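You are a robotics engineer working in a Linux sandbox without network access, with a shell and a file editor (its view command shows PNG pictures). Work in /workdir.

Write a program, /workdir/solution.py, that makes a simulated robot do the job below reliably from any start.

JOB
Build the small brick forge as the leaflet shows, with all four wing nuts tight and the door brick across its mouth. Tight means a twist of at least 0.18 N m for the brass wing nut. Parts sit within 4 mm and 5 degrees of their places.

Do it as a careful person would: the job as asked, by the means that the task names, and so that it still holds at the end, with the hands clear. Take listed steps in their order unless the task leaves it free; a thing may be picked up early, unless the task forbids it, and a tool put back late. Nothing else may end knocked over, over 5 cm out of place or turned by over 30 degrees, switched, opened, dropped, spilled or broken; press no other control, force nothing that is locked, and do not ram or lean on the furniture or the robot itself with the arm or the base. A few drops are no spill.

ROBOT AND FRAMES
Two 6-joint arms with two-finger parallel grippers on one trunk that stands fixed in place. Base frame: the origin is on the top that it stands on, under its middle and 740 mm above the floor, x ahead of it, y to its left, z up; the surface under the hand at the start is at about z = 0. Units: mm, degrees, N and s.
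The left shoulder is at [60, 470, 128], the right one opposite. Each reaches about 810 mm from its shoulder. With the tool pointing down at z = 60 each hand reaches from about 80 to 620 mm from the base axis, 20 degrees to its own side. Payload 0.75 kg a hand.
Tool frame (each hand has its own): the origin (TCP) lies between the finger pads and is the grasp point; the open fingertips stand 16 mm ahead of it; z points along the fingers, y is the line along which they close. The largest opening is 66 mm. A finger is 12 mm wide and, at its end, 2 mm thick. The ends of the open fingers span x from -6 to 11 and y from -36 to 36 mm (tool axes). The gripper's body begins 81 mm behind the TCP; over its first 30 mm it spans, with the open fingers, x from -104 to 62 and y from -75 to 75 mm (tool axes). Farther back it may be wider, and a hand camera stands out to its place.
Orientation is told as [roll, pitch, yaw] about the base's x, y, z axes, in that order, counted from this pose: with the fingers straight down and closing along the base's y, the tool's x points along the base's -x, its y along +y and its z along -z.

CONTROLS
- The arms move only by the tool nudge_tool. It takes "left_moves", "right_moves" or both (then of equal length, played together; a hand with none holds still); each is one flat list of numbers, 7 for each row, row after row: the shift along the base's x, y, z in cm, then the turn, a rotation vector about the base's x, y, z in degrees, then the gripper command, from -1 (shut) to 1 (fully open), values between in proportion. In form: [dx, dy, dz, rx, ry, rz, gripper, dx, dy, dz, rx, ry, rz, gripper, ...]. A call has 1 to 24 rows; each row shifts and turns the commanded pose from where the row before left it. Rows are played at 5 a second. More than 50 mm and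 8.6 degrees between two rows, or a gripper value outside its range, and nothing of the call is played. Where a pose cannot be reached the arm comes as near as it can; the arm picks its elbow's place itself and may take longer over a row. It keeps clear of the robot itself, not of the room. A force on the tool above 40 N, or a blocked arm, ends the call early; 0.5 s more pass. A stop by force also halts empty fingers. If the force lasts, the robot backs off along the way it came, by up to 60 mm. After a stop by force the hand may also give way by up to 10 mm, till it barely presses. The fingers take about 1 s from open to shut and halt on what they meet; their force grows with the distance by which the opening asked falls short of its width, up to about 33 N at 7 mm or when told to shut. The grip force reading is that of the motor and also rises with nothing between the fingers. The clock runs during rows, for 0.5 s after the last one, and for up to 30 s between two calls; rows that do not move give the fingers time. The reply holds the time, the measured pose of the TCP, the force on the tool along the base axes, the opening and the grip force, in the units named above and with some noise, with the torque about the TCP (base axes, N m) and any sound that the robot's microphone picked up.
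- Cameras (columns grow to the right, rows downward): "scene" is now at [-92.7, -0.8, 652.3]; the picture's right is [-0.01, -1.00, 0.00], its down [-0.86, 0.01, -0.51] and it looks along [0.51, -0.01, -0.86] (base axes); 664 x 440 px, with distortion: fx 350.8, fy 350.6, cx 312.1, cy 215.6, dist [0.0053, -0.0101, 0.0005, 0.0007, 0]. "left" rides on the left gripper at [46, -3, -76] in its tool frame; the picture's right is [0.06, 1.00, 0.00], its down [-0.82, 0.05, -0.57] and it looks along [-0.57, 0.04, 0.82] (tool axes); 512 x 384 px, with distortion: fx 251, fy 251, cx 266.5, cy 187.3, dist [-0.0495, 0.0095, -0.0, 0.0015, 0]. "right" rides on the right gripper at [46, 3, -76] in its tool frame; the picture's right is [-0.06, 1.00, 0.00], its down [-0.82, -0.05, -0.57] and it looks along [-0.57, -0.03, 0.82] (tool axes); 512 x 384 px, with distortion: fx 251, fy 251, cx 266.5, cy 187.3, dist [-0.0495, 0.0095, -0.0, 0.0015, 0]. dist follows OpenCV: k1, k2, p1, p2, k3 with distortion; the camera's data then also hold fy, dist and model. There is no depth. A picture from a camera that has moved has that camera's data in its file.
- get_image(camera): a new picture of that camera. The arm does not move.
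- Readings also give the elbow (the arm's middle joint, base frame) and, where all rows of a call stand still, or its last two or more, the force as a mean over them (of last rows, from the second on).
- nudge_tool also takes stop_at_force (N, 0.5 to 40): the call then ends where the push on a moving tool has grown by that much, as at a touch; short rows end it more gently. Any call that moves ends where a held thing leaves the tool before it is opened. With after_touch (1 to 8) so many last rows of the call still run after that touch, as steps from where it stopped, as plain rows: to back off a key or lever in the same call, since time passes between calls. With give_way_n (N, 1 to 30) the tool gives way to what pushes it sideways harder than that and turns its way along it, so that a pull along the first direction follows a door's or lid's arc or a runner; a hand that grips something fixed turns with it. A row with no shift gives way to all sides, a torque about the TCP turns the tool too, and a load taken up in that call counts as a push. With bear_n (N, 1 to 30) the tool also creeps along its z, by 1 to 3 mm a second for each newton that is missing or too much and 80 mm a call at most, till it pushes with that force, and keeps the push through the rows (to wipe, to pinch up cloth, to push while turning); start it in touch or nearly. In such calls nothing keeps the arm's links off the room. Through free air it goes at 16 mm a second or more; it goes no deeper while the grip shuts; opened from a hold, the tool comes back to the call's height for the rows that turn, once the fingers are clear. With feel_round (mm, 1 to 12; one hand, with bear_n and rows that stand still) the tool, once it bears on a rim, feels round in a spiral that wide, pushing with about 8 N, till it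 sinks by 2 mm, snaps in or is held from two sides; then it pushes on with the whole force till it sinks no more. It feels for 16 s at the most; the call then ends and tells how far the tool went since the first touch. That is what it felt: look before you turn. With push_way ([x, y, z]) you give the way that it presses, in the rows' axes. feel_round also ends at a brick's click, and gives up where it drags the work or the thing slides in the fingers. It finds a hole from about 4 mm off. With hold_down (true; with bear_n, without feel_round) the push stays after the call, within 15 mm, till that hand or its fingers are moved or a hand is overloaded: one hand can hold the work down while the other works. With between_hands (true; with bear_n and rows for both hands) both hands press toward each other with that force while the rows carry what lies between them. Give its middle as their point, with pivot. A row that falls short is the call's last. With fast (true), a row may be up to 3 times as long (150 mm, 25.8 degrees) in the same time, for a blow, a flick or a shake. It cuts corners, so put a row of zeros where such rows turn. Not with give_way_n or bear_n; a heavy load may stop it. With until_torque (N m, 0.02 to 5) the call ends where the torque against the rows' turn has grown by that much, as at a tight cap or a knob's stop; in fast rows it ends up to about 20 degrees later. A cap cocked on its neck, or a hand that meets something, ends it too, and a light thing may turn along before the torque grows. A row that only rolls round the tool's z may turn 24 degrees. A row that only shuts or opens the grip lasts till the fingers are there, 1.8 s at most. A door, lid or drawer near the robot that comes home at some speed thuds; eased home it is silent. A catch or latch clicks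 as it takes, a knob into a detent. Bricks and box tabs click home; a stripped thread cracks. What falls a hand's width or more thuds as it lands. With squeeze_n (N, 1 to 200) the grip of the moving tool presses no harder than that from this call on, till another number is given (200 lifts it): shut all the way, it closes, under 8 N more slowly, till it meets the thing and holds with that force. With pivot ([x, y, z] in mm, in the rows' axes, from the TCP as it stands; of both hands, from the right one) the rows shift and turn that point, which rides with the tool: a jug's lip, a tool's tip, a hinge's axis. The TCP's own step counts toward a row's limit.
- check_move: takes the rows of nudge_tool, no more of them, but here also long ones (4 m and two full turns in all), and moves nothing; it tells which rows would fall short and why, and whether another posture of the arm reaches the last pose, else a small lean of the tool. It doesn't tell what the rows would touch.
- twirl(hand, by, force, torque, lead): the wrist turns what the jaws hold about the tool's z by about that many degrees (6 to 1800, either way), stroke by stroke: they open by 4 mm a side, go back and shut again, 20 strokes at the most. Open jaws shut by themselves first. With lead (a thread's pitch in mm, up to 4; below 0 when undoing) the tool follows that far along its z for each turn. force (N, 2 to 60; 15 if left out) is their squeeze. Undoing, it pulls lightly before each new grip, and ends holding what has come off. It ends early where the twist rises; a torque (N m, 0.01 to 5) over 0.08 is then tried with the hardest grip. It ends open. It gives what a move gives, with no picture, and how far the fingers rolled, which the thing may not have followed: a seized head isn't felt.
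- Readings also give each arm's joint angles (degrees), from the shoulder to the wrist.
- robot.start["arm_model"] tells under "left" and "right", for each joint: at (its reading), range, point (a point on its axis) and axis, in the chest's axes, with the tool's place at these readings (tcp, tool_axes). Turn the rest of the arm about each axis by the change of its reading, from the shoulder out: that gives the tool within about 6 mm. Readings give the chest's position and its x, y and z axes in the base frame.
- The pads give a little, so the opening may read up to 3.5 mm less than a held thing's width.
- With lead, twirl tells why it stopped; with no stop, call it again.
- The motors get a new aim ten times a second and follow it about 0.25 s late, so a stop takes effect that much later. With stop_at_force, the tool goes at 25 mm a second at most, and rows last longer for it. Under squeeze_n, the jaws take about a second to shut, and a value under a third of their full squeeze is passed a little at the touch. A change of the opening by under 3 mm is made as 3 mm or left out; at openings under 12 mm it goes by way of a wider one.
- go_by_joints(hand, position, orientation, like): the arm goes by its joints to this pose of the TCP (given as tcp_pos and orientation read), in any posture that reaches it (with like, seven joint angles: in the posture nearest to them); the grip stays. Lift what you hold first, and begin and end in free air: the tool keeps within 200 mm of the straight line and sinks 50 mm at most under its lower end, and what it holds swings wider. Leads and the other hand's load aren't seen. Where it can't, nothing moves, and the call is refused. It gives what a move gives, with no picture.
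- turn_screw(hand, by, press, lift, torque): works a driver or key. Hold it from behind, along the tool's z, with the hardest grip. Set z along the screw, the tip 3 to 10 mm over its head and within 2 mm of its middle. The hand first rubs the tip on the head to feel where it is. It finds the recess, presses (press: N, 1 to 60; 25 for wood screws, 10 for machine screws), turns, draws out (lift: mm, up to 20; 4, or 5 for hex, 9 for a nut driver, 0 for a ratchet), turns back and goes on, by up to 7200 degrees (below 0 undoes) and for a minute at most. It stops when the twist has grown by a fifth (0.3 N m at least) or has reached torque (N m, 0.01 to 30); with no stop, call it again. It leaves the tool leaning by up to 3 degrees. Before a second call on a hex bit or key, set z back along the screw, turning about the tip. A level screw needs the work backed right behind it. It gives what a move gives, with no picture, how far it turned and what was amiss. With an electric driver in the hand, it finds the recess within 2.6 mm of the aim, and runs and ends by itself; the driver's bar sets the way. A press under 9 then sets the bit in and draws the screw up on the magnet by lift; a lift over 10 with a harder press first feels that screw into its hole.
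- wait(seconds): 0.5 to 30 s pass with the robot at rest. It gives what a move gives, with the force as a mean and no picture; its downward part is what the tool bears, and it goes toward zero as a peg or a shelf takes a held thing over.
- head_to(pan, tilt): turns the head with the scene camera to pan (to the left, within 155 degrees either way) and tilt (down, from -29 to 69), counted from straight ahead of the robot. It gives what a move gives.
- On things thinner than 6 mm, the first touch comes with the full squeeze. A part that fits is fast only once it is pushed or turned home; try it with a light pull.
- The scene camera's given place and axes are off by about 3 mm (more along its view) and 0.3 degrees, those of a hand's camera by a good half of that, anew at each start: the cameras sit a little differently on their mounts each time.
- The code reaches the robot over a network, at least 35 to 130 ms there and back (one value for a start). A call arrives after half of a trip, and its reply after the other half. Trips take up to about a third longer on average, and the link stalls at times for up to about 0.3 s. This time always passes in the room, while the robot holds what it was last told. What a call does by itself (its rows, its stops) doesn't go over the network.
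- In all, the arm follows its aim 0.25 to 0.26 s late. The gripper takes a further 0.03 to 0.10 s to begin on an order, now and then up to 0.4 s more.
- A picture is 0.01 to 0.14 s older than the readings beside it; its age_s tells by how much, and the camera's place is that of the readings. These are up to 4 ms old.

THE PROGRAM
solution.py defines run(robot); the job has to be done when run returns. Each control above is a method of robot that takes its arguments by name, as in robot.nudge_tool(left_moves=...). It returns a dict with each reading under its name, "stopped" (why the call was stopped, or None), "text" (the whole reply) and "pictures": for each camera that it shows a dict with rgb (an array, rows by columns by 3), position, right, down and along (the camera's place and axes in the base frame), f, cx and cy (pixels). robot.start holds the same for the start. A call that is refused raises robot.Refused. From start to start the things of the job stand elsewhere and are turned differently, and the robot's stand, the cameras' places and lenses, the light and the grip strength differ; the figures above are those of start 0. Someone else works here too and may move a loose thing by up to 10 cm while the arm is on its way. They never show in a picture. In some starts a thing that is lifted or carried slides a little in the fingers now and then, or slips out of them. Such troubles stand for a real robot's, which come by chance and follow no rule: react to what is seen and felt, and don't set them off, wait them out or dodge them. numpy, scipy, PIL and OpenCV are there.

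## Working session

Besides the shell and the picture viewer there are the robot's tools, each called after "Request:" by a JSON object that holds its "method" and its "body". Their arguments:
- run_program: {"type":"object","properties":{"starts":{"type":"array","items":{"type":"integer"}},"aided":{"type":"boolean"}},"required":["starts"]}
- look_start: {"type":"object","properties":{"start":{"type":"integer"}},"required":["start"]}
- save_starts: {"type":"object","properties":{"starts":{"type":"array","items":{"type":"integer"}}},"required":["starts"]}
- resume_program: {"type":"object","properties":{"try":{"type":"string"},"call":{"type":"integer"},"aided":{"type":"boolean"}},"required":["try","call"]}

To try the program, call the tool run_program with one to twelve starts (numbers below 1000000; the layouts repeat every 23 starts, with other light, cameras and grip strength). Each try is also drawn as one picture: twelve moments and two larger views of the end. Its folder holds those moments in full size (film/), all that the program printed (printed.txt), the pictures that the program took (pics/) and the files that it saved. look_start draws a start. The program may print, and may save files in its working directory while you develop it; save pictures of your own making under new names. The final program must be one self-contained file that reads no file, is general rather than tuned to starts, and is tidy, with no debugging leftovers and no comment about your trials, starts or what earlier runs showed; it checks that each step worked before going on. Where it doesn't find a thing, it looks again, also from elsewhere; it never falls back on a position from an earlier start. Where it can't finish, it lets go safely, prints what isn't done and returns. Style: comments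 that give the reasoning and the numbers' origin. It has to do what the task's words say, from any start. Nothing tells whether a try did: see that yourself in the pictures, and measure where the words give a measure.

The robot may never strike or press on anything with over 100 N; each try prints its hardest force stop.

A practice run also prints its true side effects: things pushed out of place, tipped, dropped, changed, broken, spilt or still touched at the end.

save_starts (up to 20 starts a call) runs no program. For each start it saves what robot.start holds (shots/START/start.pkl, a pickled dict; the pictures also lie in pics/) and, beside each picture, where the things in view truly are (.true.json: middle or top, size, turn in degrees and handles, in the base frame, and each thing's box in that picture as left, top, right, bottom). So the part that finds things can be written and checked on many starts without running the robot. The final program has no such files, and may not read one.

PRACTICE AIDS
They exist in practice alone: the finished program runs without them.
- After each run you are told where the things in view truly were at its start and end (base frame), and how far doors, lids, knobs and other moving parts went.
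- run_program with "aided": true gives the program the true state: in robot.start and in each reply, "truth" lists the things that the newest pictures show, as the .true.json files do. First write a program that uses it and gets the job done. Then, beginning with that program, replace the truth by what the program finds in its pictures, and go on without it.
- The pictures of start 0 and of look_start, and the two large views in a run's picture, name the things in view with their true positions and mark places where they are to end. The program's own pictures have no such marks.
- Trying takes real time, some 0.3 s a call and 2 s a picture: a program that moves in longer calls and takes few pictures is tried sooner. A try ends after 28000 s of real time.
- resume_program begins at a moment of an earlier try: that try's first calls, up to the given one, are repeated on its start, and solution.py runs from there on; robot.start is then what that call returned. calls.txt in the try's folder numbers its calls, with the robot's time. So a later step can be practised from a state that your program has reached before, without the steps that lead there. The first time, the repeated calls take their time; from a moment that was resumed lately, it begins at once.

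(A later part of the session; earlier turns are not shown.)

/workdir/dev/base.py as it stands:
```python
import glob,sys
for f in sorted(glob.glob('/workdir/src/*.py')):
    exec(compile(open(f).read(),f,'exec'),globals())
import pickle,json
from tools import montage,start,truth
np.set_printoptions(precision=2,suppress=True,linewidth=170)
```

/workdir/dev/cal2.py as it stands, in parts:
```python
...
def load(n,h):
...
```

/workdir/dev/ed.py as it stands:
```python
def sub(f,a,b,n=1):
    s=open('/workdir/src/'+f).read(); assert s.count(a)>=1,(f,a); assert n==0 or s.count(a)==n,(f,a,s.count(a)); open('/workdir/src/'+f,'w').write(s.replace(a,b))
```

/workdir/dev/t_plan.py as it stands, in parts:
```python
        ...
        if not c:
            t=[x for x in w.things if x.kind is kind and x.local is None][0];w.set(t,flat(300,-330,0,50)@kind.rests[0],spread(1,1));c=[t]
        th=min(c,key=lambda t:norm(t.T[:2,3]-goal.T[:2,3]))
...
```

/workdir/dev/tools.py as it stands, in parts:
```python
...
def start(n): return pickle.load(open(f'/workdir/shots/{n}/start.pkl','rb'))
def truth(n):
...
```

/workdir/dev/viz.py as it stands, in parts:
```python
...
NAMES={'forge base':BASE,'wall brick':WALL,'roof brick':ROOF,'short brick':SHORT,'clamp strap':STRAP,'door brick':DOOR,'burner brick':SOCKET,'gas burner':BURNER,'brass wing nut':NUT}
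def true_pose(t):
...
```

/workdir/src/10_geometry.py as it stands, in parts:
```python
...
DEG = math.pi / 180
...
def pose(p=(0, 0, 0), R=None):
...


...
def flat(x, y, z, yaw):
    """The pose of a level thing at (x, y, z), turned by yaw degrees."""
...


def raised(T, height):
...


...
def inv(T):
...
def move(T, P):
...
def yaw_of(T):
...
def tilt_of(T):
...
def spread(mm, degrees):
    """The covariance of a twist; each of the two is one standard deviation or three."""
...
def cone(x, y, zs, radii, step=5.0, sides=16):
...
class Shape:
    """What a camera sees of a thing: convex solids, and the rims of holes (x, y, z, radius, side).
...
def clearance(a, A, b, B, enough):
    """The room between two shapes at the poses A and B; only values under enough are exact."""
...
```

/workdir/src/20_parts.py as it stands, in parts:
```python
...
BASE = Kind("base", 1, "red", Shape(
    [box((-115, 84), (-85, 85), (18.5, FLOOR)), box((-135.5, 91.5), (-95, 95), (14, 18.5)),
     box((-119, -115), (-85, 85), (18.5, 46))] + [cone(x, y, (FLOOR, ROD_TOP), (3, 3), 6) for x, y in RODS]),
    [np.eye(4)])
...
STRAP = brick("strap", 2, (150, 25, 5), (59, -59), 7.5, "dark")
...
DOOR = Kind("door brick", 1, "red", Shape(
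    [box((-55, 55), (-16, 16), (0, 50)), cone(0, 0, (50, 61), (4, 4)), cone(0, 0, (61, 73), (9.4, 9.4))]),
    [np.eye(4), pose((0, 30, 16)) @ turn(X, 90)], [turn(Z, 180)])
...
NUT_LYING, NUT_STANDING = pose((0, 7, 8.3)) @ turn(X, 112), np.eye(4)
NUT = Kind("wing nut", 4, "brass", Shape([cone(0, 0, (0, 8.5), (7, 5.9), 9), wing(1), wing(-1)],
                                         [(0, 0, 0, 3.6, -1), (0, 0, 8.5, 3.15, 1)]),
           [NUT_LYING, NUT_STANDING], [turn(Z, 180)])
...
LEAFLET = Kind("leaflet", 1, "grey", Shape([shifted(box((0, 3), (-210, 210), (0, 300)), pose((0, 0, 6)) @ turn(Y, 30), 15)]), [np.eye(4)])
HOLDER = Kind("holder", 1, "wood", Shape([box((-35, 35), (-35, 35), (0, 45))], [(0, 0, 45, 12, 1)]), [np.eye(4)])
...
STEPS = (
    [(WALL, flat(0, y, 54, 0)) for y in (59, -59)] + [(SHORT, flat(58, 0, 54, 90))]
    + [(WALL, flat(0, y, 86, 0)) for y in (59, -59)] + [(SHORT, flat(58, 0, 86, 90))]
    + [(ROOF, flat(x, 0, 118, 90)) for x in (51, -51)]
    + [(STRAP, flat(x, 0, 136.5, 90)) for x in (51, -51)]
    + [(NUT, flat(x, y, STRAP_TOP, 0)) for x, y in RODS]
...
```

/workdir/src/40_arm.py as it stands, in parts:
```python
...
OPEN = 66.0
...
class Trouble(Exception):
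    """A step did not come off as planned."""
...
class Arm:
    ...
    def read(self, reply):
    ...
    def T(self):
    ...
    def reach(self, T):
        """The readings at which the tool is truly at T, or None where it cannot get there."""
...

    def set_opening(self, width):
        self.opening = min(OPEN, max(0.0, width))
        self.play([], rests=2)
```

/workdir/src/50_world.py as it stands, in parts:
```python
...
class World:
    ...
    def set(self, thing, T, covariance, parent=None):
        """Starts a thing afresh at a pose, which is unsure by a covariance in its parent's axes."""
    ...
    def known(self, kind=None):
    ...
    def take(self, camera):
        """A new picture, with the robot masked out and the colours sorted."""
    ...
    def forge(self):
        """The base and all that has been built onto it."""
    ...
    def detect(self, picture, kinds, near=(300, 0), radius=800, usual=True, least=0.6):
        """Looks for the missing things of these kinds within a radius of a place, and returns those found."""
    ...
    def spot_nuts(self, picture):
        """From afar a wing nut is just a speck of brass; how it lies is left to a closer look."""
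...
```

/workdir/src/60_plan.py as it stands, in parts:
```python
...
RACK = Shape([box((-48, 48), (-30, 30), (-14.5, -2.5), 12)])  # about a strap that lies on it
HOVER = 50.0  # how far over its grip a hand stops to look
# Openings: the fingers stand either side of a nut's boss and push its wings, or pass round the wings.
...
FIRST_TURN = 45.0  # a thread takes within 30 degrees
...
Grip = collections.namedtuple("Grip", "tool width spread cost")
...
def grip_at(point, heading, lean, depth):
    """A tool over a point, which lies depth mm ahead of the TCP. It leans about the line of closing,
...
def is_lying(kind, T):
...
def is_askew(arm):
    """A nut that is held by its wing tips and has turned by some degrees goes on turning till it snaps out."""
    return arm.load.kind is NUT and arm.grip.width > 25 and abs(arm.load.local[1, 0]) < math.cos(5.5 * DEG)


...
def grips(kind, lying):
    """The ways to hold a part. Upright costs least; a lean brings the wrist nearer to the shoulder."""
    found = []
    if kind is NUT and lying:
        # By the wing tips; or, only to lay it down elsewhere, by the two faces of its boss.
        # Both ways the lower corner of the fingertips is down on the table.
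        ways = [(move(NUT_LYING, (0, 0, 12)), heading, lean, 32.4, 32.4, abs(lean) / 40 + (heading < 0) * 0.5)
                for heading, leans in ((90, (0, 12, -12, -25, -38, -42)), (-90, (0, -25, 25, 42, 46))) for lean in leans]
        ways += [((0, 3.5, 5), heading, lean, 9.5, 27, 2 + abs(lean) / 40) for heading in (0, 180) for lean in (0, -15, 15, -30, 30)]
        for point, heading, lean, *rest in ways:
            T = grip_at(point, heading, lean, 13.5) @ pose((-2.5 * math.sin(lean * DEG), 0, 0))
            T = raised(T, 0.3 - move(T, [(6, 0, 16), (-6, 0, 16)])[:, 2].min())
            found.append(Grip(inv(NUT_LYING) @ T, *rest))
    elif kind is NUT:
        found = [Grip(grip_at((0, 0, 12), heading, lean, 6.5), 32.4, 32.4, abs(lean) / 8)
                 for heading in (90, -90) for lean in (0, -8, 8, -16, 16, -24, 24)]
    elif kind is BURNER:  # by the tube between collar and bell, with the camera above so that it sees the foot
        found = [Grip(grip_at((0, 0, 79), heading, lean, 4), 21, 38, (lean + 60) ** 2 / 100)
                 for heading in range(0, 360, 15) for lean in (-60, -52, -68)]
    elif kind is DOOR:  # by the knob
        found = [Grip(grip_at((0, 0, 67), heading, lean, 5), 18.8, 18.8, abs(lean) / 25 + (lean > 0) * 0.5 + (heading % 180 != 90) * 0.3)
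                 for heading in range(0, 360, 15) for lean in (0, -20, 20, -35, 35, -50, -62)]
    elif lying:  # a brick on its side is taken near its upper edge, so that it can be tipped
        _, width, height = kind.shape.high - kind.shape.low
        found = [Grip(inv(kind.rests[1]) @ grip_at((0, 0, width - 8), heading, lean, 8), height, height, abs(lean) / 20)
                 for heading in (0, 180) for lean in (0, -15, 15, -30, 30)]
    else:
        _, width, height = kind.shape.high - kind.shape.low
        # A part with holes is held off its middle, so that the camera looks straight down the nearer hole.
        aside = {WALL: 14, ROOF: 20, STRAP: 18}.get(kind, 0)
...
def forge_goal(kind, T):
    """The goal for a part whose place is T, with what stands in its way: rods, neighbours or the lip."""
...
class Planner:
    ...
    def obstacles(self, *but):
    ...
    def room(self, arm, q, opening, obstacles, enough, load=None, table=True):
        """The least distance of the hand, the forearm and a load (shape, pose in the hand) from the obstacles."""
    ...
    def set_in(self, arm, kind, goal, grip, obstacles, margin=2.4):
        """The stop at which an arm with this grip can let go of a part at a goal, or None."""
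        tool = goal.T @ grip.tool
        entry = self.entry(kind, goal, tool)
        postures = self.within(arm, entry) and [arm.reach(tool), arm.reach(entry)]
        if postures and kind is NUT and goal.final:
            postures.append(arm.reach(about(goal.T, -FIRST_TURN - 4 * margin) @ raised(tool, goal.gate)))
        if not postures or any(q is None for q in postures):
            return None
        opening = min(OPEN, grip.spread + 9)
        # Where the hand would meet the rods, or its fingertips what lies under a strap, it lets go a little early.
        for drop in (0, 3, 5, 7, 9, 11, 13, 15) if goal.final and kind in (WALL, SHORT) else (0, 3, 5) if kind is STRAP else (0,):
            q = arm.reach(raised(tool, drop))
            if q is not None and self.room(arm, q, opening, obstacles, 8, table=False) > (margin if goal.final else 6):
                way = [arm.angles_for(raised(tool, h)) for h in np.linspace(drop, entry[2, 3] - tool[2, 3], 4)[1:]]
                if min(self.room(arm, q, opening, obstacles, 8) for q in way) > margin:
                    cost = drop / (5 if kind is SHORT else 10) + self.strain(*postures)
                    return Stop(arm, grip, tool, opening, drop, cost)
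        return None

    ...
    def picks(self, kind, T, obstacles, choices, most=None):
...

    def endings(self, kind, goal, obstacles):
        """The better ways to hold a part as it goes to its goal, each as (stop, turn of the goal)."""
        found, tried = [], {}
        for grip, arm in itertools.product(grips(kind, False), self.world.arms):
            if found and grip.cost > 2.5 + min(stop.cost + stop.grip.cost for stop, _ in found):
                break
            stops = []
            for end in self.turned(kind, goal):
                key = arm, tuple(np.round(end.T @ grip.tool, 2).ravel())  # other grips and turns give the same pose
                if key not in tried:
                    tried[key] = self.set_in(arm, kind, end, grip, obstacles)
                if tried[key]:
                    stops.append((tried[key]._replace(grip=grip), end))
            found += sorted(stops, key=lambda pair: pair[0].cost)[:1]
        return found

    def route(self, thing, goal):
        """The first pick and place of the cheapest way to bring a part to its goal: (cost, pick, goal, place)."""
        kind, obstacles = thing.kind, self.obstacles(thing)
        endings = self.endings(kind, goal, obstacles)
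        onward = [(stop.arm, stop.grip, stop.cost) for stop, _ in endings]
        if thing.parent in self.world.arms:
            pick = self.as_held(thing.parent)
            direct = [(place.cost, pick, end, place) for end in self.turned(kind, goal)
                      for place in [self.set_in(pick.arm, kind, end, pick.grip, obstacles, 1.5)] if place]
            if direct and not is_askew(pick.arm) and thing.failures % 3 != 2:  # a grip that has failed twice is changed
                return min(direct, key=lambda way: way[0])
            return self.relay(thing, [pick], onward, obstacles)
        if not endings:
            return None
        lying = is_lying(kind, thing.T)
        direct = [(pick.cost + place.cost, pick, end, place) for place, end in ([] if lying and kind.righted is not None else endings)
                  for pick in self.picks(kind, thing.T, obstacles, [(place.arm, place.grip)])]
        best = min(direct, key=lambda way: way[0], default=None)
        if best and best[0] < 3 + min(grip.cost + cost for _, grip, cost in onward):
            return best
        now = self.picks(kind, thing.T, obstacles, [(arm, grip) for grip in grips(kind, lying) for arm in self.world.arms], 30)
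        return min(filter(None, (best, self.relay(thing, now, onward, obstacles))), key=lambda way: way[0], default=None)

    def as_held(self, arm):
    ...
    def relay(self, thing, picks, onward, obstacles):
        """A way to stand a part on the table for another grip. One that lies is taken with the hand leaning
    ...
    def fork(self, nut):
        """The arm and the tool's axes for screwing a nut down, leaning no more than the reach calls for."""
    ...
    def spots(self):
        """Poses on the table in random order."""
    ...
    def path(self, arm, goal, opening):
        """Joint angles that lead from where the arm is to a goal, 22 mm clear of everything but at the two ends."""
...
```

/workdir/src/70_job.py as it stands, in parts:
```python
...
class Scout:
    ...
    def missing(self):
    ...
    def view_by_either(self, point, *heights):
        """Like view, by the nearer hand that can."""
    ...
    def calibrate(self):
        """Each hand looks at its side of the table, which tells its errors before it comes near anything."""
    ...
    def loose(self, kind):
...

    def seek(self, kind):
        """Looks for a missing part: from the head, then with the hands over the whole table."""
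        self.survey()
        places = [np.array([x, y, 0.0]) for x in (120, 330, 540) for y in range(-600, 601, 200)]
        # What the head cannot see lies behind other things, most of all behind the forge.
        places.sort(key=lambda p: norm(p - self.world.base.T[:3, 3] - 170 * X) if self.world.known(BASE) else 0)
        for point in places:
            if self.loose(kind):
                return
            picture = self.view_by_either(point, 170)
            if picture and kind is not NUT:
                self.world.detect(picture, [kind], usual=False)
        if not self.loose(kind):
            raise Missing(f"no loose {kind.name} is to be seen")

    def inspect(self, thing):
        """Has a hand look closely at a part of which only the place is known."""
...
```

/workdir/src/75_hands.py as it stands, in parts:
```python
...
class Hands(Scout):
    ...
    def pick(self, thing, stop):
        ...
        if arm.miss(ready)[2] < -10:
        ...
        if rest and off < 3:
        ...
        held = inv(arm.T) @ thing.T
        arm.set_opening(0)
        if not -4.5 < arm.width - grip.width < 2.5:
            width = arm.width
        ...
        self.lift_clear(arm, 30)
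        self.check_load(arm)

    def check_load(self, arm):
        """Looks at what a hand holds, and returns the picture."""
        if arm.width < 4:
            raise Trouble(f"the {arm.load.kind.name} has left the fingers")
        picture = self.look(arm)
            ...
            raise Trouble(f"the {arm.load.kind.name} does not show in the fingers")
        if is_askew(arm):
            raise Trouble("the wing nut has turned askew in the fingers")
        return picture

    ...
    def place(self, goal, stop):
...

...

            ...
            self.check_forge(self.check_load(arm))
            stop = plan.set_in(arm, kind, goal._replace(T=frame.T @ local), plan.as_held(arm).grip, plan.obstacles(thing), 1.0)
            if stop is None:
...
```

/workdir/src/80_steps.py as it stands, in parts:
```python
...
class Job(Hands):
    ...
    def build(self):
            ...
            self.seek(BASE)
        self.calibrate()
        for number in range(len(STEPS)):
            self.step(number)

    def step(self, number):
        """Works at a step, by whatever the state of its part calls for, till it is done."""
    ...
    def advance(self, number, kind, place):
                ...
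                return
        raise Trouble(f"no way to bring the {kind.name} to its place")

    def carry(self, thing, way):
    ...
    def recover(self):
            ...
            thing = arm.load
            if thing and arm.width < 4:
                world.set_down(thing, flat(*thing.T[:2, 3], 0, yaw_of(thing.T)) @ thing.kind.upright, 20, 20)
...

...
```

```bash
cd /workdir; python3 - <<'E'
import sys; sys.path.insert(0,'dev')
from ed import sub
sub('60_plan.py','''        found = [Grip(grip_at((0, 0, 12), heading, lean, 6.5), 32.4, 32.4, abs(lean) / 8)''','''        # The pads cover the last 11 mm of the fingers; a wing tip that rides on their rear edge tilts the nut.
        found = [Grip(grip_at((0, 0, 12), heading, lean, 12), 33, 33, abs(lean) / 8)''')
sub('60_plan.py','''heading, lean, 32.4, 32.4, abs(lean) / 40''','''heading, lean, 33, 33, abs(lean) / 40''')
sub('60_plan.py','''grip_at((0, 0, 79), heading, lean, 4)''','''grip_at((0, 0, 79), heading, lean, 9.5)''')
sub('60_plan.py','''grip_at((0, 0, 67), heading, lean, 5)''','''grip_at((0, 0, 67), heading, lean, 9)''')
E
cd dev; sed -i 's/w.set(t,flat(300,-330,0,50)@kind.rests\[0\],spread(1,1));c=\[t\]/ob=P.obstacles();T=next(s for s in (s@kind.rests[0] for s in P.spots()) if s[1,3]<-200 and min(clearance(kind.shape,s,*o,40) for o in ob)>35);w.set(t,T,spread(1,1));c=[t]/' t_plan.py; (F=1 python3 t_plan.py 2 3 13 20 21 22 > ../tmp/p1.txt &  python3 t_plan.py 8 10 14 17 > ../tmp/p2.txt; wait); cat ../tmp/p1.txt ../tmp/p2.txt
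```

```text
2 31 door :FAIL(end 0 picks 111 at [518. 247.   0.] -102)
3 52 wing :FAIL(end 10 picks 0 at [477. -86.   8.] 83)
13 31 wing :FAIL(end 14 picks 0 at [432. -76.   8.] 99)
20 28 
21 27 
22 28 
8 45 wall :L8d7 wall :L12d5 short:L8 wall :L0 wall :L8 short:L35(3) roof :R25 roof :R12 strap:R0d3(4)L0d3 strap:R8d5 wing :R0(7)R38(4)L0 wing :R38(5)R16 wing :R12(7)R42(4)L0 wing :R38(3)R0 burne:R25 burne:L60 door :L20
10 27 wall :L8d7 wall :L0(5)R8d7 short:L8 wall :L0 wall :L35 short:L12 roof :R17 roof :R0 strap:R12d5 strap:R0d5 wing :R38(6)L0 wing :R30(9)R38(4)R0 wing :R38(5)L0 wing :R42(3)R0 burne:R17 burne:L60 door :L20
14 40 wall :L0d13 wall :L0(4)R8d7 short:L8 wall :L0 wall :L25 short:L12 roof :L12 roof :R8 strap:R17d5(5) strap:R0d5 wing :R38(3)L0 wing :R38(5)R8 wing :R38(4)L0 wing :R38(3)R0 burne:R25 burne:L60 door :L35(5)L20
17 37 wall :L12d5 wall :R8d7 short:L0R8 wall :L17 wall :L0(3)R0 short:L0R0 roof :R0 roof :R0 strap:R0d5 strap:R0d5 wing :R0(7)R38(5)R8 wing :R0(6)R38(3)R0 wing :R38R0 wing :R0(6)R38(3)R0 burne:R0 burne:L60 door :L20
```

```bash
cd /workdir/dev; cat > t_door.py <<'E'
from base import *
exec(open('viz.py').read())
class R:
    def __init__(s,st): s.start=st
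def built(n,upto=16):
    w=World(R(start(n)));P=Planner(w)
    t=[t for t in truth(n) if t['name']=='forge base'][0];w.set(w.base,true_pose(t),spread(1,1))
    for kind,place in STEPS[:upto]:
        th=[x for x in w.things if x.kind is kind and x.local is None][0];w.set(th,w.base.T@place,spread(1,1));th.built_in=True
    return w,P
if __name__=='__main__':
  for n in map(int,sys.argv[1:]):
    w,P=built(n);T=w.base.T@STEPS[16][1];ob=P.obstacles();print(n,'base',w.base.T[:2,3],round(yaw_of(w.base.T)),'door',T[:2,3],[round(norm(T[:2,3]-a.shoulder[:2])) for a in w.arms])
    if len(sys.argv)>3: 
        e=P.endings(DOOR,forge_goal(DOOR,T),ob);print('   ',len(e),[(s.arm.side[0],round(180-tilt_of(s.tool)),round(s.cost,1),round(P.room(s.arm,s.arm.reach(s.tool),s.opening,ob,12,table=False),1)) for s,_ in sorted(e,key=lambda x:x[0].cost)[:3]]);continue
    for drop in (0,6,12):
        out=[]
        for arm,h,lean in itertools.product(w.arms,range(0,360,10),(0,10,20,30,40,50,60,70,-10,-20,-30,-40,-50,-60,-70)):
            tool=raised(T@grip_at((0,0,67),h,lean,9),drop);q=arm.reach(tool)
            if q is None or arm.reach(raised(tool,25-drop)) is None: continue
            out.append((round(P.room(arm,q,26,ob,12,table=False),1),arm.side[0],h,lean,round(q[2])))
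        print(drop,sorted(out)[::-1][:8])
E
python3 t_door.py 2; python3 t_door.py $(seq 0 22) | paste - - | cut -c1-200
```

```text
2 base [387.4  50.8] -169 door [481.64  69.12] [582, 684]
0 [(np.float64(3.4), 'l', 310, -70, 26), (np.float64(3.4), 'l', 130, 70, 26), (np.float64(2.6), 'l', 320, -70, 52), (np.float64(2.6), 'l', 140, 70, 52), (np.float64(2.3), 'l', 330, -70, 68), (np.float64(2.3), 'l', 320, -60, 51), (np.float64(2.3), 'l', 150, 70, 68), (np.float64(2.3), 'l', 140, 60, 51)]
6 [(np.float64(3.4), 'l', 310, -70, 25), (np.float64(3.4), 'l', 130, 70, 25), (np.float64(2.6), 'l', 320, -70, 52), (np.float64(2.6), 'l', 140, 70, 52), (np.float64(2.3), 'l', 330, -70, 68), (np.float64(2.3), 'l', 320, -60, 50), (np.float64(2.3), 'l', 150, 70, 68), (np.float64(2.3), 'l', 140, 60, 50)]
12 [(np.float64(3.4), 'l', 310, -70, 24), (np.float64(3.4), 'l', 130, 70, 24), (np.float64(2.6), 'l', 320, -70, 52), (np.float64(2.6), 'l', 140, 70, 52), (np.float64(2.3), 'l', 330, -70, 67), (np.float64(2.3), 'l', 320, -60, 50), (np.float64(2.3), 'l', 150, 70, 67), (np.float64(2.3), 'l', 140, 60, 50)]
0 base [217.99 -30.23] 2 door [122.05 -33.58] [507, 441]	    30 [('l', 20, np.float64(0.0), np.float64(5.2)), ('r', 20, np.float64(0.0), np.float64(5.2)), ('l', 20, np.float64(0.0), np.float64(5.2))]
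1 base [335. -90.] 0 door [239. -90.] [588, 420]	    84 [('r', 20, np.float64(0.0), np.float64(12.0)), ('r', 20, np.float64(0.0), np.float64(12.0)), ('r', 20, np.float64(0.0), np.float64(5.2))]
2 base [387.4  50.8] -169 door [481.64  69.12] [582, 684]	    0 []
3 base [352.99   3.77] 2 door [257.05   0.42] [509, 510]	    104 [('l', 20, np.float64(0.0), np.float64(12.0)), ('r', 20, np.float64(0.0), np.float64(12.0)), ('l', 20, np.float64(0.0), np.float64(12.0
4 base [ 321.   -125.62] 1 door [ 225.01 -127.29] [620, 380]	    68 [('r', 20, np.float64(0.0), np.float64(12.0)), ('r', 20, np.float64(0.0), np.float64(12.0)), ('r', 20, np.float64(0.0), np.float64(5
5 base [304.    26.38] 1 door [208.01  24.71] [469, 516]	    96 [('l', 20, np.float64(0.0), np.float64(12.0)), ('r', 20, np.float64(0.0), np.float64(12.0)), ('l', 20, np.float64(0.0), np.float64(12.0)
6 base [292.99 -50.23] 2 door [197.05 -53.58] [541, 438]	    80 [('l', 20, np.float64(0.0), np.float64(12.0)), ('r', 20, np.float64(0.0), np.float64(12.0)), ('l', 20, np.float64(0.0), np.float64(12.0)
7 base [335.    26.38] 1 door [239.01  24.71] [480, 526]	    104 [('l', 20, np.float64(0.0), np.float64(12.0)), ('r', 20, np.float64(0.0), np.float64(12.0)), ('l', 20, np.float64(0.0), np.float64(12.0
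8 base [336.  60.] 0 door [240.  60.] [448, 560]	    96 [('l', 20, np.float64(0.0), np.float64(12.0)), ('r', 20, np.float64(0.0), np.float64(12.0)), ('l', 20, np.float64(0.0), np.float64(12.0))]
9 base [336. -90.] 0 door [240. -90.] [588, 420]	    84 [('r', 20, np.float64(0.0), np.float64(12.0)), ('r', 20, np.float64(0.0), np.float64(12.0)), ('r', 20, np.float64(0.0), np.float64(5.2))]
10 base [347.   9.] 0 door [251.   9.] [499, 516]	    104 [('l', 20, np.float64(0.0), np.float64(12.0)), ('r', 20, np.float64(0.0), np.float64(12.0)), ('l', 20, np.float64(0.0), np.float64(12.0))]
11 base [375.  10.] 0 door [279.  10.] [509, 528]	    104 [('l', 20, np.float64(0.0), np.float64(12.0)), ('r', 20, np.float64(0.0), np.float64(12.0)), ('l', 20, np.float64(0.0), np.float64(12.0))]
12 base [ 344.92 -130.08] 5 door [ 249.28 -138.45] [637, 382]	    64 [('r', 20, np.float64(0.0), np.float64(12.0)), ('r', 20, np.float64(0.0), np.float64(12.0)), ('r', 20, np.float64(0.0), np.float64(
13 base [317.   -19.62] 1 door [221.01 -21.29] [517, 477]	    104 [('l', 20, np.float64(0.0), np.float64(12.0)), ('r', 20, np.float64(0.0), np.float64(12.0)), ('l', 20, np.float64(0.0), np.float64(12.
14 base [363.99  23.77] 2 door [268.05  20.42] [495, 533]	    104 [('l', 20, np.float64(0.0), np.float64(12.0)), ('r', 20, np.float64(0.0), np.float64(12.0)), ('l', 20, np.float64(0.0), np.float64(12.
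15 base [336.99 -91.77] -2 door [241.05 -88.42] [587, 422]	    84 [('r', 20, np.float64(0.0), np.float64(12.0)), ('r', 20, np.float64(0.0), np.float64(12.0)), ('l', 20, np.float64(0.0), np.float64(5.2
16 base [ 326.   -132.62] 1 door [ 230.01 -134.29] [628, 376]	    68 [('r', 20, np.float64(0.0), np.float64(12.0)), ('r', 20, np.float64(0.0), np.float64(12.0)), ('r', 20, np.float64(0.0), np.float64(
17 base [333. -64.] 0 door [237. -64.] [563, 443]	    96 [('l', 20, np.float64(0.0), np.float64(12.0)), ('r', 20, np.float64(0.0), np.float64(12.0)), ('l', 20, np.float64(0.0), np.float64(12.0))]
18 base [ 330.95 -111.47] 4 door [ 235.18 -118.16] [614, 393]	    68 [('r', 20, np.float64(0.0), np.float64(12.0)), ('r', 20, np.float64(0.0), np.float64(12.0)), ('r', 20, np.float64(0.0), np.float64(
19 base [ 342.   -114.38] -1 door [ 246.01 -112.71] [612, 403]	    72 [('r', 20, np.float64(0.0), np.float64(12.0)), ('r', 20, np.float64(0.0), np.float64(12.0)), ('r', 20, np.float64(0.0), np.float64
20 base [335. -90.] 0 door [239. -90.] [588, 420]	    84 [('r', 20, np.float64(0.0), np.float64(12.0)), ('r', 20, np.float64(0.0), np.float64(12.0)), ('r', 20, np.float64(0.0), np.float64(5.2))]
21 base [329.88 -92.7 ] 6 door [ 234.41 -102.74] [599, 407]	    70 [('r', 20, np.float64(0.0), np.float64(12.0)), ('r', 20, np.float64(0.0), np.float64(12.0)), ('r', 20, np.float64(0.0), np.float64(5.
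22 base [335. -90.] 0 door [239. -90.] [588, 420]	    84 [('r', 20, np.float64(0.0), np.float64(12.0)), ('r', 20, np.float64(0.0), np.float64(12.0)), ('r', 20, np.float64(0.0), np.float64(5.2))]
```

```bash
cd /workdir; python3 - <<'E'
import sys; sys.path.insert(0,'dev')
from ed import sub
sub('60_plan.py','''        # By the wing tips; or, only to lay it down elsewhere, by the two faces of its boss.
        # Both ways the lower corner of the fingertips is down on the table.
        ways = [(move(NUT_LYING, (0, 0, 12)), heading, lean, 33, 33, abs(lean) / 40 + (heading < 0) * 0.5)
                for heading, leans in ((90, (0, 12, -12, -25, -38, -42)), (-90, (0, -25, 25, 42, 46))) for lean in leans]
        ways += [((0, 3.5, 5), heading, lean, 9.5, 27, 2 + abs(lean) / 40) for heading in (0, 180) for lean in (0, -15, 15, -30, 30)]
        for point, heading, lean, *rest in ways:
            T = grip_at(point, heading, lean, 13.5) @ pose((-2.5 * math.sin(lean * DEG), 0, 0))
            T = raised(T, 0.3 - move(T, [(6, 0, 16), (-6, 0, 16)])[:, 2].min())
            found.append(Grip(inv(NUT_LYING) @ T, *rest))
''','''        # By the wing tips, with the lower corner of the fingertips down on the table; a finger between the
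        # wings would wedge there. Where nothing else reaches, the fingers may stand a little askew.
        for heading, skew_by, lean in itertools.product((90, -90), (0, 12, -12), (0, 12, -12, 25, -25, 38, -38, 44, -44, 54, -54)):
            T = grip_at(move(NUT_LYING, (0, 0, 12)), heading + skew_by, lean, 13.5) @ pose((-2.5 * math.sin(lean * DEG), 0, 0))
            T = raised(T, 0.3 - move(T, [(6, 0, 16), (-6, 0, 16)])[:, 2].min())
            cost = abs(lean) / 40 + (heading < 0) * 0.5 + (abs(lean) > 50) + abs(skew_by) / 3
            found.append(Grip(inv(NUT_LYING) @ T, 33, 33, cost))
''')
sub('60_plan.py','''for lean in (0, -20, 20, -35, 35, -50, -62)]''','''for lean in (0, -20, 20, -35, 35, -50, -62, -72)]''')
sub('60_plan.py','''        opening = min(OPEN, grip.spread + 9)
''','''        opening = min(OPEN, grip.spread + (7 if kind is DOOR else 9))
''')
sub('60_plan.py','''    def endings(self, kind, goal, obstacles):
''','''    def holds(self, thing, obstacles, most):
        """The better ways to take a part where it lies."""
        choices = [(arm, grip) for grip in grips(thing.kind, is_lying(thing.kind, thing.T)) for arm in self.world.arms]
        return self.picks(thing.kind, thing.T, obstacles, choices, most)

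    def aside(self, thing, reserved):
        """A way to put a part elsewhere on the table, clear of some reserved (shape, pose)."""
        obstacles = self.obstacles(thing)
        return self.relay(thing, self.holds(thing, obstacles, 30), [], obstacles + reserved)

    def endings(self, kind, goal, obstacles, margin=2.4):
''')
sub('60_plan.py','''self.set_in(arm, kind, end, grip, obstacles)
''','''self.set_in(arm, kind, end, grip, obstacles, margin)
''')
sub('60_plan.py','''        endings = self.endings(kind, goal, obstacles)
''','''        endings = self.endings(kind, goal, obstacles) or self.endings(kind, goal, obstacles, 1.5)
''')
sub('60_plan.py','''        now = self.picks(kind, thing.T, obstacles, [(arm, grip) for grip in grips(kind, lying) for arm in self.world.arms], 30)
        return min(filter(None, (best, self.relay(thing, now, onward, obstacles))), key=lambda way: way[0], default=None)
''','''        relay = self.relay(thing, self.holds(thing, obstacles, 30), onward, obstacles)
        return min(filter(None, (best, relay)), key=lambda way: way[0], default=None)
''')
sub('60_plan.py','''self.set_in(pick.arm, kind, end, pick.grip, obstacles, 1.5)] if place]''','''self.set_in(pick.arm, kind, end, pick.grip, obstacles, 1.0)] if place]''')
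sub('75_hands.py','''plan.obstacles(thing), 1.0)''','''plan.obstacles(thing), 0.5)''')
sub('60_plan.py','''-FIRST_TURN - 4 * margin)''','''-FIRST_TURN - 5 * margin)''')
sub('60_plan.py','''    return arm.load.kind is NUT and arm.grip.width > 25 and abs(arm.load.local[1, 0]) < math.cos(5.5 * DEG)''','''    return arm.load.kind is NUT and abs(arm.load.local[1, 0]) < math.cos(6 * DEG)''')
sub('75_hands.py','''        if is_askew(arm):
            raise Trouble("the wing nut has turned askew in the fingers")
''','')
sub('75_hands.py','''            self.check_load(arm)
            foot, ready''','''            self.check_load(arm)
            if is_askew(arm):
                raise Trouble("the wing nut has turned askew in the fingers")
            foot, ready''')
sub('75_hands.py','''        arm.set_opening(0)
''','''        # The grip is full at 7 mm short. Stopping there lets a nut that turns drop rather than wedge on a finger.
        arm.set_opening(grip.width - 8.5 if is_lying(thing.kind, thing.T) and thing.kind is NUT else 0)
''')
sub('75_hands.py','''        if arm.width < 4:
            raise''','''        if arm.is_empty():
            raise''')
sub('80_steps.py','''            if thing and arm.width < 4:''','''            if thing and arm.is_empty():''')
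sub('40_arm.py','''    def set_opening(self, width):''','''    def is_empty(self):
        return self.width < self.opening + 3

    def set_opening(self, width):''')
sub('80_steps.py','''        if not self.loose(kind):
            self.seek(kind)
''','''            if self.rescue(number):
                return
        if not self.loose(kind):
            self.seek(kind)
''')
sub('80_steps.py','''        raise Trouble(f"no way to bring the {kind.name} to its place")
''','''        if held or not any(self.unblock(thing) for thing in self.loose(kind)):
            raise Trouble(f"no way to bring the {kind.name} to its place")

    def to_come(self, first, last=None):
        """The shapes and poses of the parts of these steps, as they will stand in the forge."""
        return [(kind.shape, self.world.base.T @ place) for kind, place in STEPS[first:last]]

    def rescue(self, number):
        """Takes away a part that the growing forge would wall in. Returns whether there was anything to do."""
        world, plan = self.world, self.plan
        due = {kind: step for step, (kind, _) in enumerate(STEPS)}
        for thing in world.known():
            # A hand spans 112 mm from its axis, so only what lies that near the base can be walled in.
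            if (thing.built_in or due.get(thing.kind, 0) <= number or number >= due[STRAP]
                    or clearance(thing.shape, thing.T, BASE.shape, world.base.T, 110) >= 110):
                continue
            if thing.sketchy:
                self.inspect(thing)
                return True
            gone = [t for t in world.known() if not t.built_in and due.get(t.kind, len(STEPS)) < due[thing.kind]]
            later = plan.obstacles(thing, *gone) + self.to_come(number, min(due[thing.kind], due[STRAP] + 1))
            if all(stop.cost > 3.5 for stop in plan.holds(thing, later, 4)):
                way = plan.aside(thing, [(BERTH, world.base.T)])
                if way:
                    self.carry(thing, way)
                    return True
        return False

    def unblock(self, thing):
        """Puts aside a neighbour that leaves no room to take a part. Returns whether it did."""
        others = [t for t in self.world.known() if t is not thing and not t.built_in and t.kind not in (BASE, LEAFLET, HOLDER)]
        others.sort(key=lambda t: norm(t.T[:2, 3] - thing.T[:2, 3]))
        for count in (1, 2):
            for some in itertools.combinations(others[:4], count):
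                if len(self.plan.holds(thing, self.plan.obstacles(thing, *some), 30)) > len(self.plan.holds(thing, self.plan.obstacles(thing), 30)):
                    if some[0].sketchy:
                        self.inspect(some[0])
                        return True
                    way = self.plan.aside(some[0], [(BERTH, self.world.base.T), (BERTH, flat(*thing.T[:2, 3], 0, 0))])
                    if way:
                        self.carry(some[0], way)
                        return True
        return False
''')
sub('60_plan.py','''HOVER = 50.0''','''BERTH = Shape([cone(0, 0, (0, 20), (190, 190), 20)])  # the room that is kept free for a hand to work in
HOVER = 50.0''')
sub('80_steps.py','''        self.calibrate()
''','''        self.calibrate()
        if self.missing():  # the strip behind the base is hidden from the head
            self.look_for(self.world.base.T[:3, 3] + 150 * X, self.missing())
''')
sub('70_job.py','''            picture = self.view_by_either(point, 170)
            if picture and kind is not NUT:
                self.world.detect(picture, [kind], usual=False)
''','''            self.look_for(point, [kind], usual=False)
''')
sub('70_job.py','''    def seek(self, kind):''','''    def look_for(self, point, kinds, usual=True):
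        """Looks at a point of the table with a hand. Every look spots missing nuts by itself."""
        picture = self.view_by_either(point, 170)
        if picture:
            self.world.detect(picture, [kind for kind in kinds if kind is not NUT], usual=usual, least=0.7 if usual else 0.6)

    def seek(self, kind):''')
E
cat > dev/t_plan.py <<'E'
"""Dry run of the Job's planning on true layouts: picks and places happen at once."""
from base import *
exec(open('viz.py').read())
import time,os
class R:
    Refused=KeyError
    def __init__(s,st): s.start=st
    def get_image(s,camera): return {'pictures':s.start['pictures']}
def lean(T): return round(180-tilt_of(T))
class Dry(Job):
    def glance(s): pass
    def recover(s): raise SystemExit
    def screw_down(s,nut): s.plan.fork(nut)
    def carry(s,th,way):
        cost,pick,g,pl=way;k=th.kind
        s.txt+=(f' [{k.name[:5]}]' if k is not s.kind else '')+f'{pick.arm.side[0].upper()}{lean(pick.tool)}'+(f'd{pl.drop}' if pl.drop else '')+(f'({cost:.0f})' if cost>3 else '')+('SKEW' if k is NUT and pick.grip.cost>=4 and is_lying(k,th.T) else '')
        s.world.set(th,g.T if g.final or k is not NUT else flat(*g.T[:2,3],0,yaw_of(g.T))@(NUT_LYING if is_lying(NUT,g.T) else NUT_STANDING),spread(1,1));return g.final
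for n in map(int,sys.argv[1:]):
    job=Dry(R(start(n)));w=job.world;P=job.plan;t0=time.time();rng=np.random.default_rng(n+int(os.environ.get('S',0)))
    for t in truth(n):
        k=NAMES[t['name']];th=[x for x in w.things if x.kind is k and x.local is None]
        if th: w.set(th[0],true_pose(t),spread(1,1))
        if k is STRAP: w.rack.append(th[0].T)
    p=w.take('scene');w.detect(p,[LEAFLET,HOLDER],least=.45);w.spot_nuts(p)
    for t in w.known(NUT):
        if t.sketchy: w.set(t,flat(*t.T[:2,3],0,rng.uniform(0,360))@NUT_LYING,spread(1,1))
    for t in w.things:
        if t.local is None and t.kind not in (LEAFLET,HOLDER):
            ob=P.obstacles();w.set(t,next(s for s in (s@t.kind.rests[0] for s in P.spots()) if s[1,3]<-200 and min(clearance(t.shape,s,*o,40) for o in ob)>35),spread(1,1))
    for a in w.arms:
        s=1 if a.side=='left' else -1;a.q=a.reach(grip_at((230,s*540,260),180+25*s,0,0))
    out=[]
    for i,(kind,place) in enumerate(STEPS):
        job.txt=kind.name[:5]+':';job.kind=kind
        try: job.step(i)
        except (SystemExit,Trouble):
            th=job.loose(kind)[0];job.txt+=f'FAIL(picks {len(P.holds(th,P.obstacles(th),30))} at {th.T[:3,3].round()} {round(yaw_of(th.T))})';w.set(th,w.base.T@place,spread(1,1));th.built_in=True
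        if not os.environ.get('F') or any(x in job.txt for x in ('FAIL','[','SKEW')) or job.txt.count('L')+job.txt.count('R')>3: out.append(job.txt)
    print(n,round(time.time()-t0),' '.join(out),flush=True)
E
cd dev; export OMP_NUM_THREADS=1 OPENBLAS_NUM_THREADS=1; (F=1 timeout 560 python3 t_plan.py 2 3 13 10 0 1 4 5 6 7 8 9 > ../tmp/p1.txt 2>&1 &  F=1 timeout 560 python3 t_plan.py 11 12 14 15 16 17 18 19 20 21 22 > ../tmp/p2.txt 2>&1; wait); cat ../tmp/p1.txt ../tmp/p2.txt
```

```text
2 35 
3 71 wing :FAIL(picks 0 at [477. -86.   8.] 83)
13 52 wall : [wing ]R0(6)L12d15
10 25 wing :R44(9)SKEWL0 wing :FAIL(picks 0 at [ 657. -250.    8.] 26)
0 35 wing :R38(8)SKEWR0
1 53 wall : [short]R17(7)L8(4)R12d5
4 37 
5 34 wing :R54(11)SKEWR0
6 42 
7 32 wall : [wing ]R38(8)L8d7 short:FAIL(picks 0 at [614. 332.  16.] -113)
8 42 
9 41 
11 27 wing :R25(7)R38(5)R38(5)L8
12 81 wing :R12(7)R12(7)R38(3)R0
14 51 
15 29 wing :FAIL(picks 0 at [  56. -346.    8.] 86)
16 37 wing :R38(9)SKEWR0
17 51 wing :R38(10)SKEWR0
18 47 wall : [wing ]R12(7)L35d11(5) wing :R0(6)R38(3)R0(6)R38(3)R0
19 55 wing :FAIL(picks 0 at [ 614. -353.    8.] -89)
20 31 
21 51 wing :R38(8)SKEWR0
22 45 wing :R38(8)SKEWR0
```

```bash
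cd /workdir; wc -l src/*; cat dev/mk.sh; cat dev/CAP; ls runs | tail -8
```

```text
    12 src/00_head.py
   213 src/10_geometry.py
    84 src/20_parts.py
   130 src/30_picture.py
   297 src/40_arm.py
   395 src/50_world.py
   345 src/60_plan.py
   185 src/70_job.py
   265 src/75_hands.py
   186 src/80_steps.py
  2112 total
#!/bin/bash
# mk.sh [LAST] [experiment]  -> development build;  mk.sh final -> clean build
cd /workdir
python3 - "$@" <<'P'
import glob,sys
src='\n\n'.join(open(f).read().rstrip('\n')+'\n' for f in sorted(glob.glob('src/*.py')))
if sys.argv[1:2]!=['final']:
    src+=f"\nLAST={sys.argv[1] if len(sys.argv)>1 else 99}\nEXPERIMENT={('/workdir/dev/'+sys.argv[2] if len(sys.argv)>2 else None)!r}\n"+open('dev/harness.py').read()
open('solution.py','w').write(src);compile(src,'s','exec')
P
420
023_start1
024_start1
025_start1
026_start1
027_start1
027_start2
027_start3
027_start4
```

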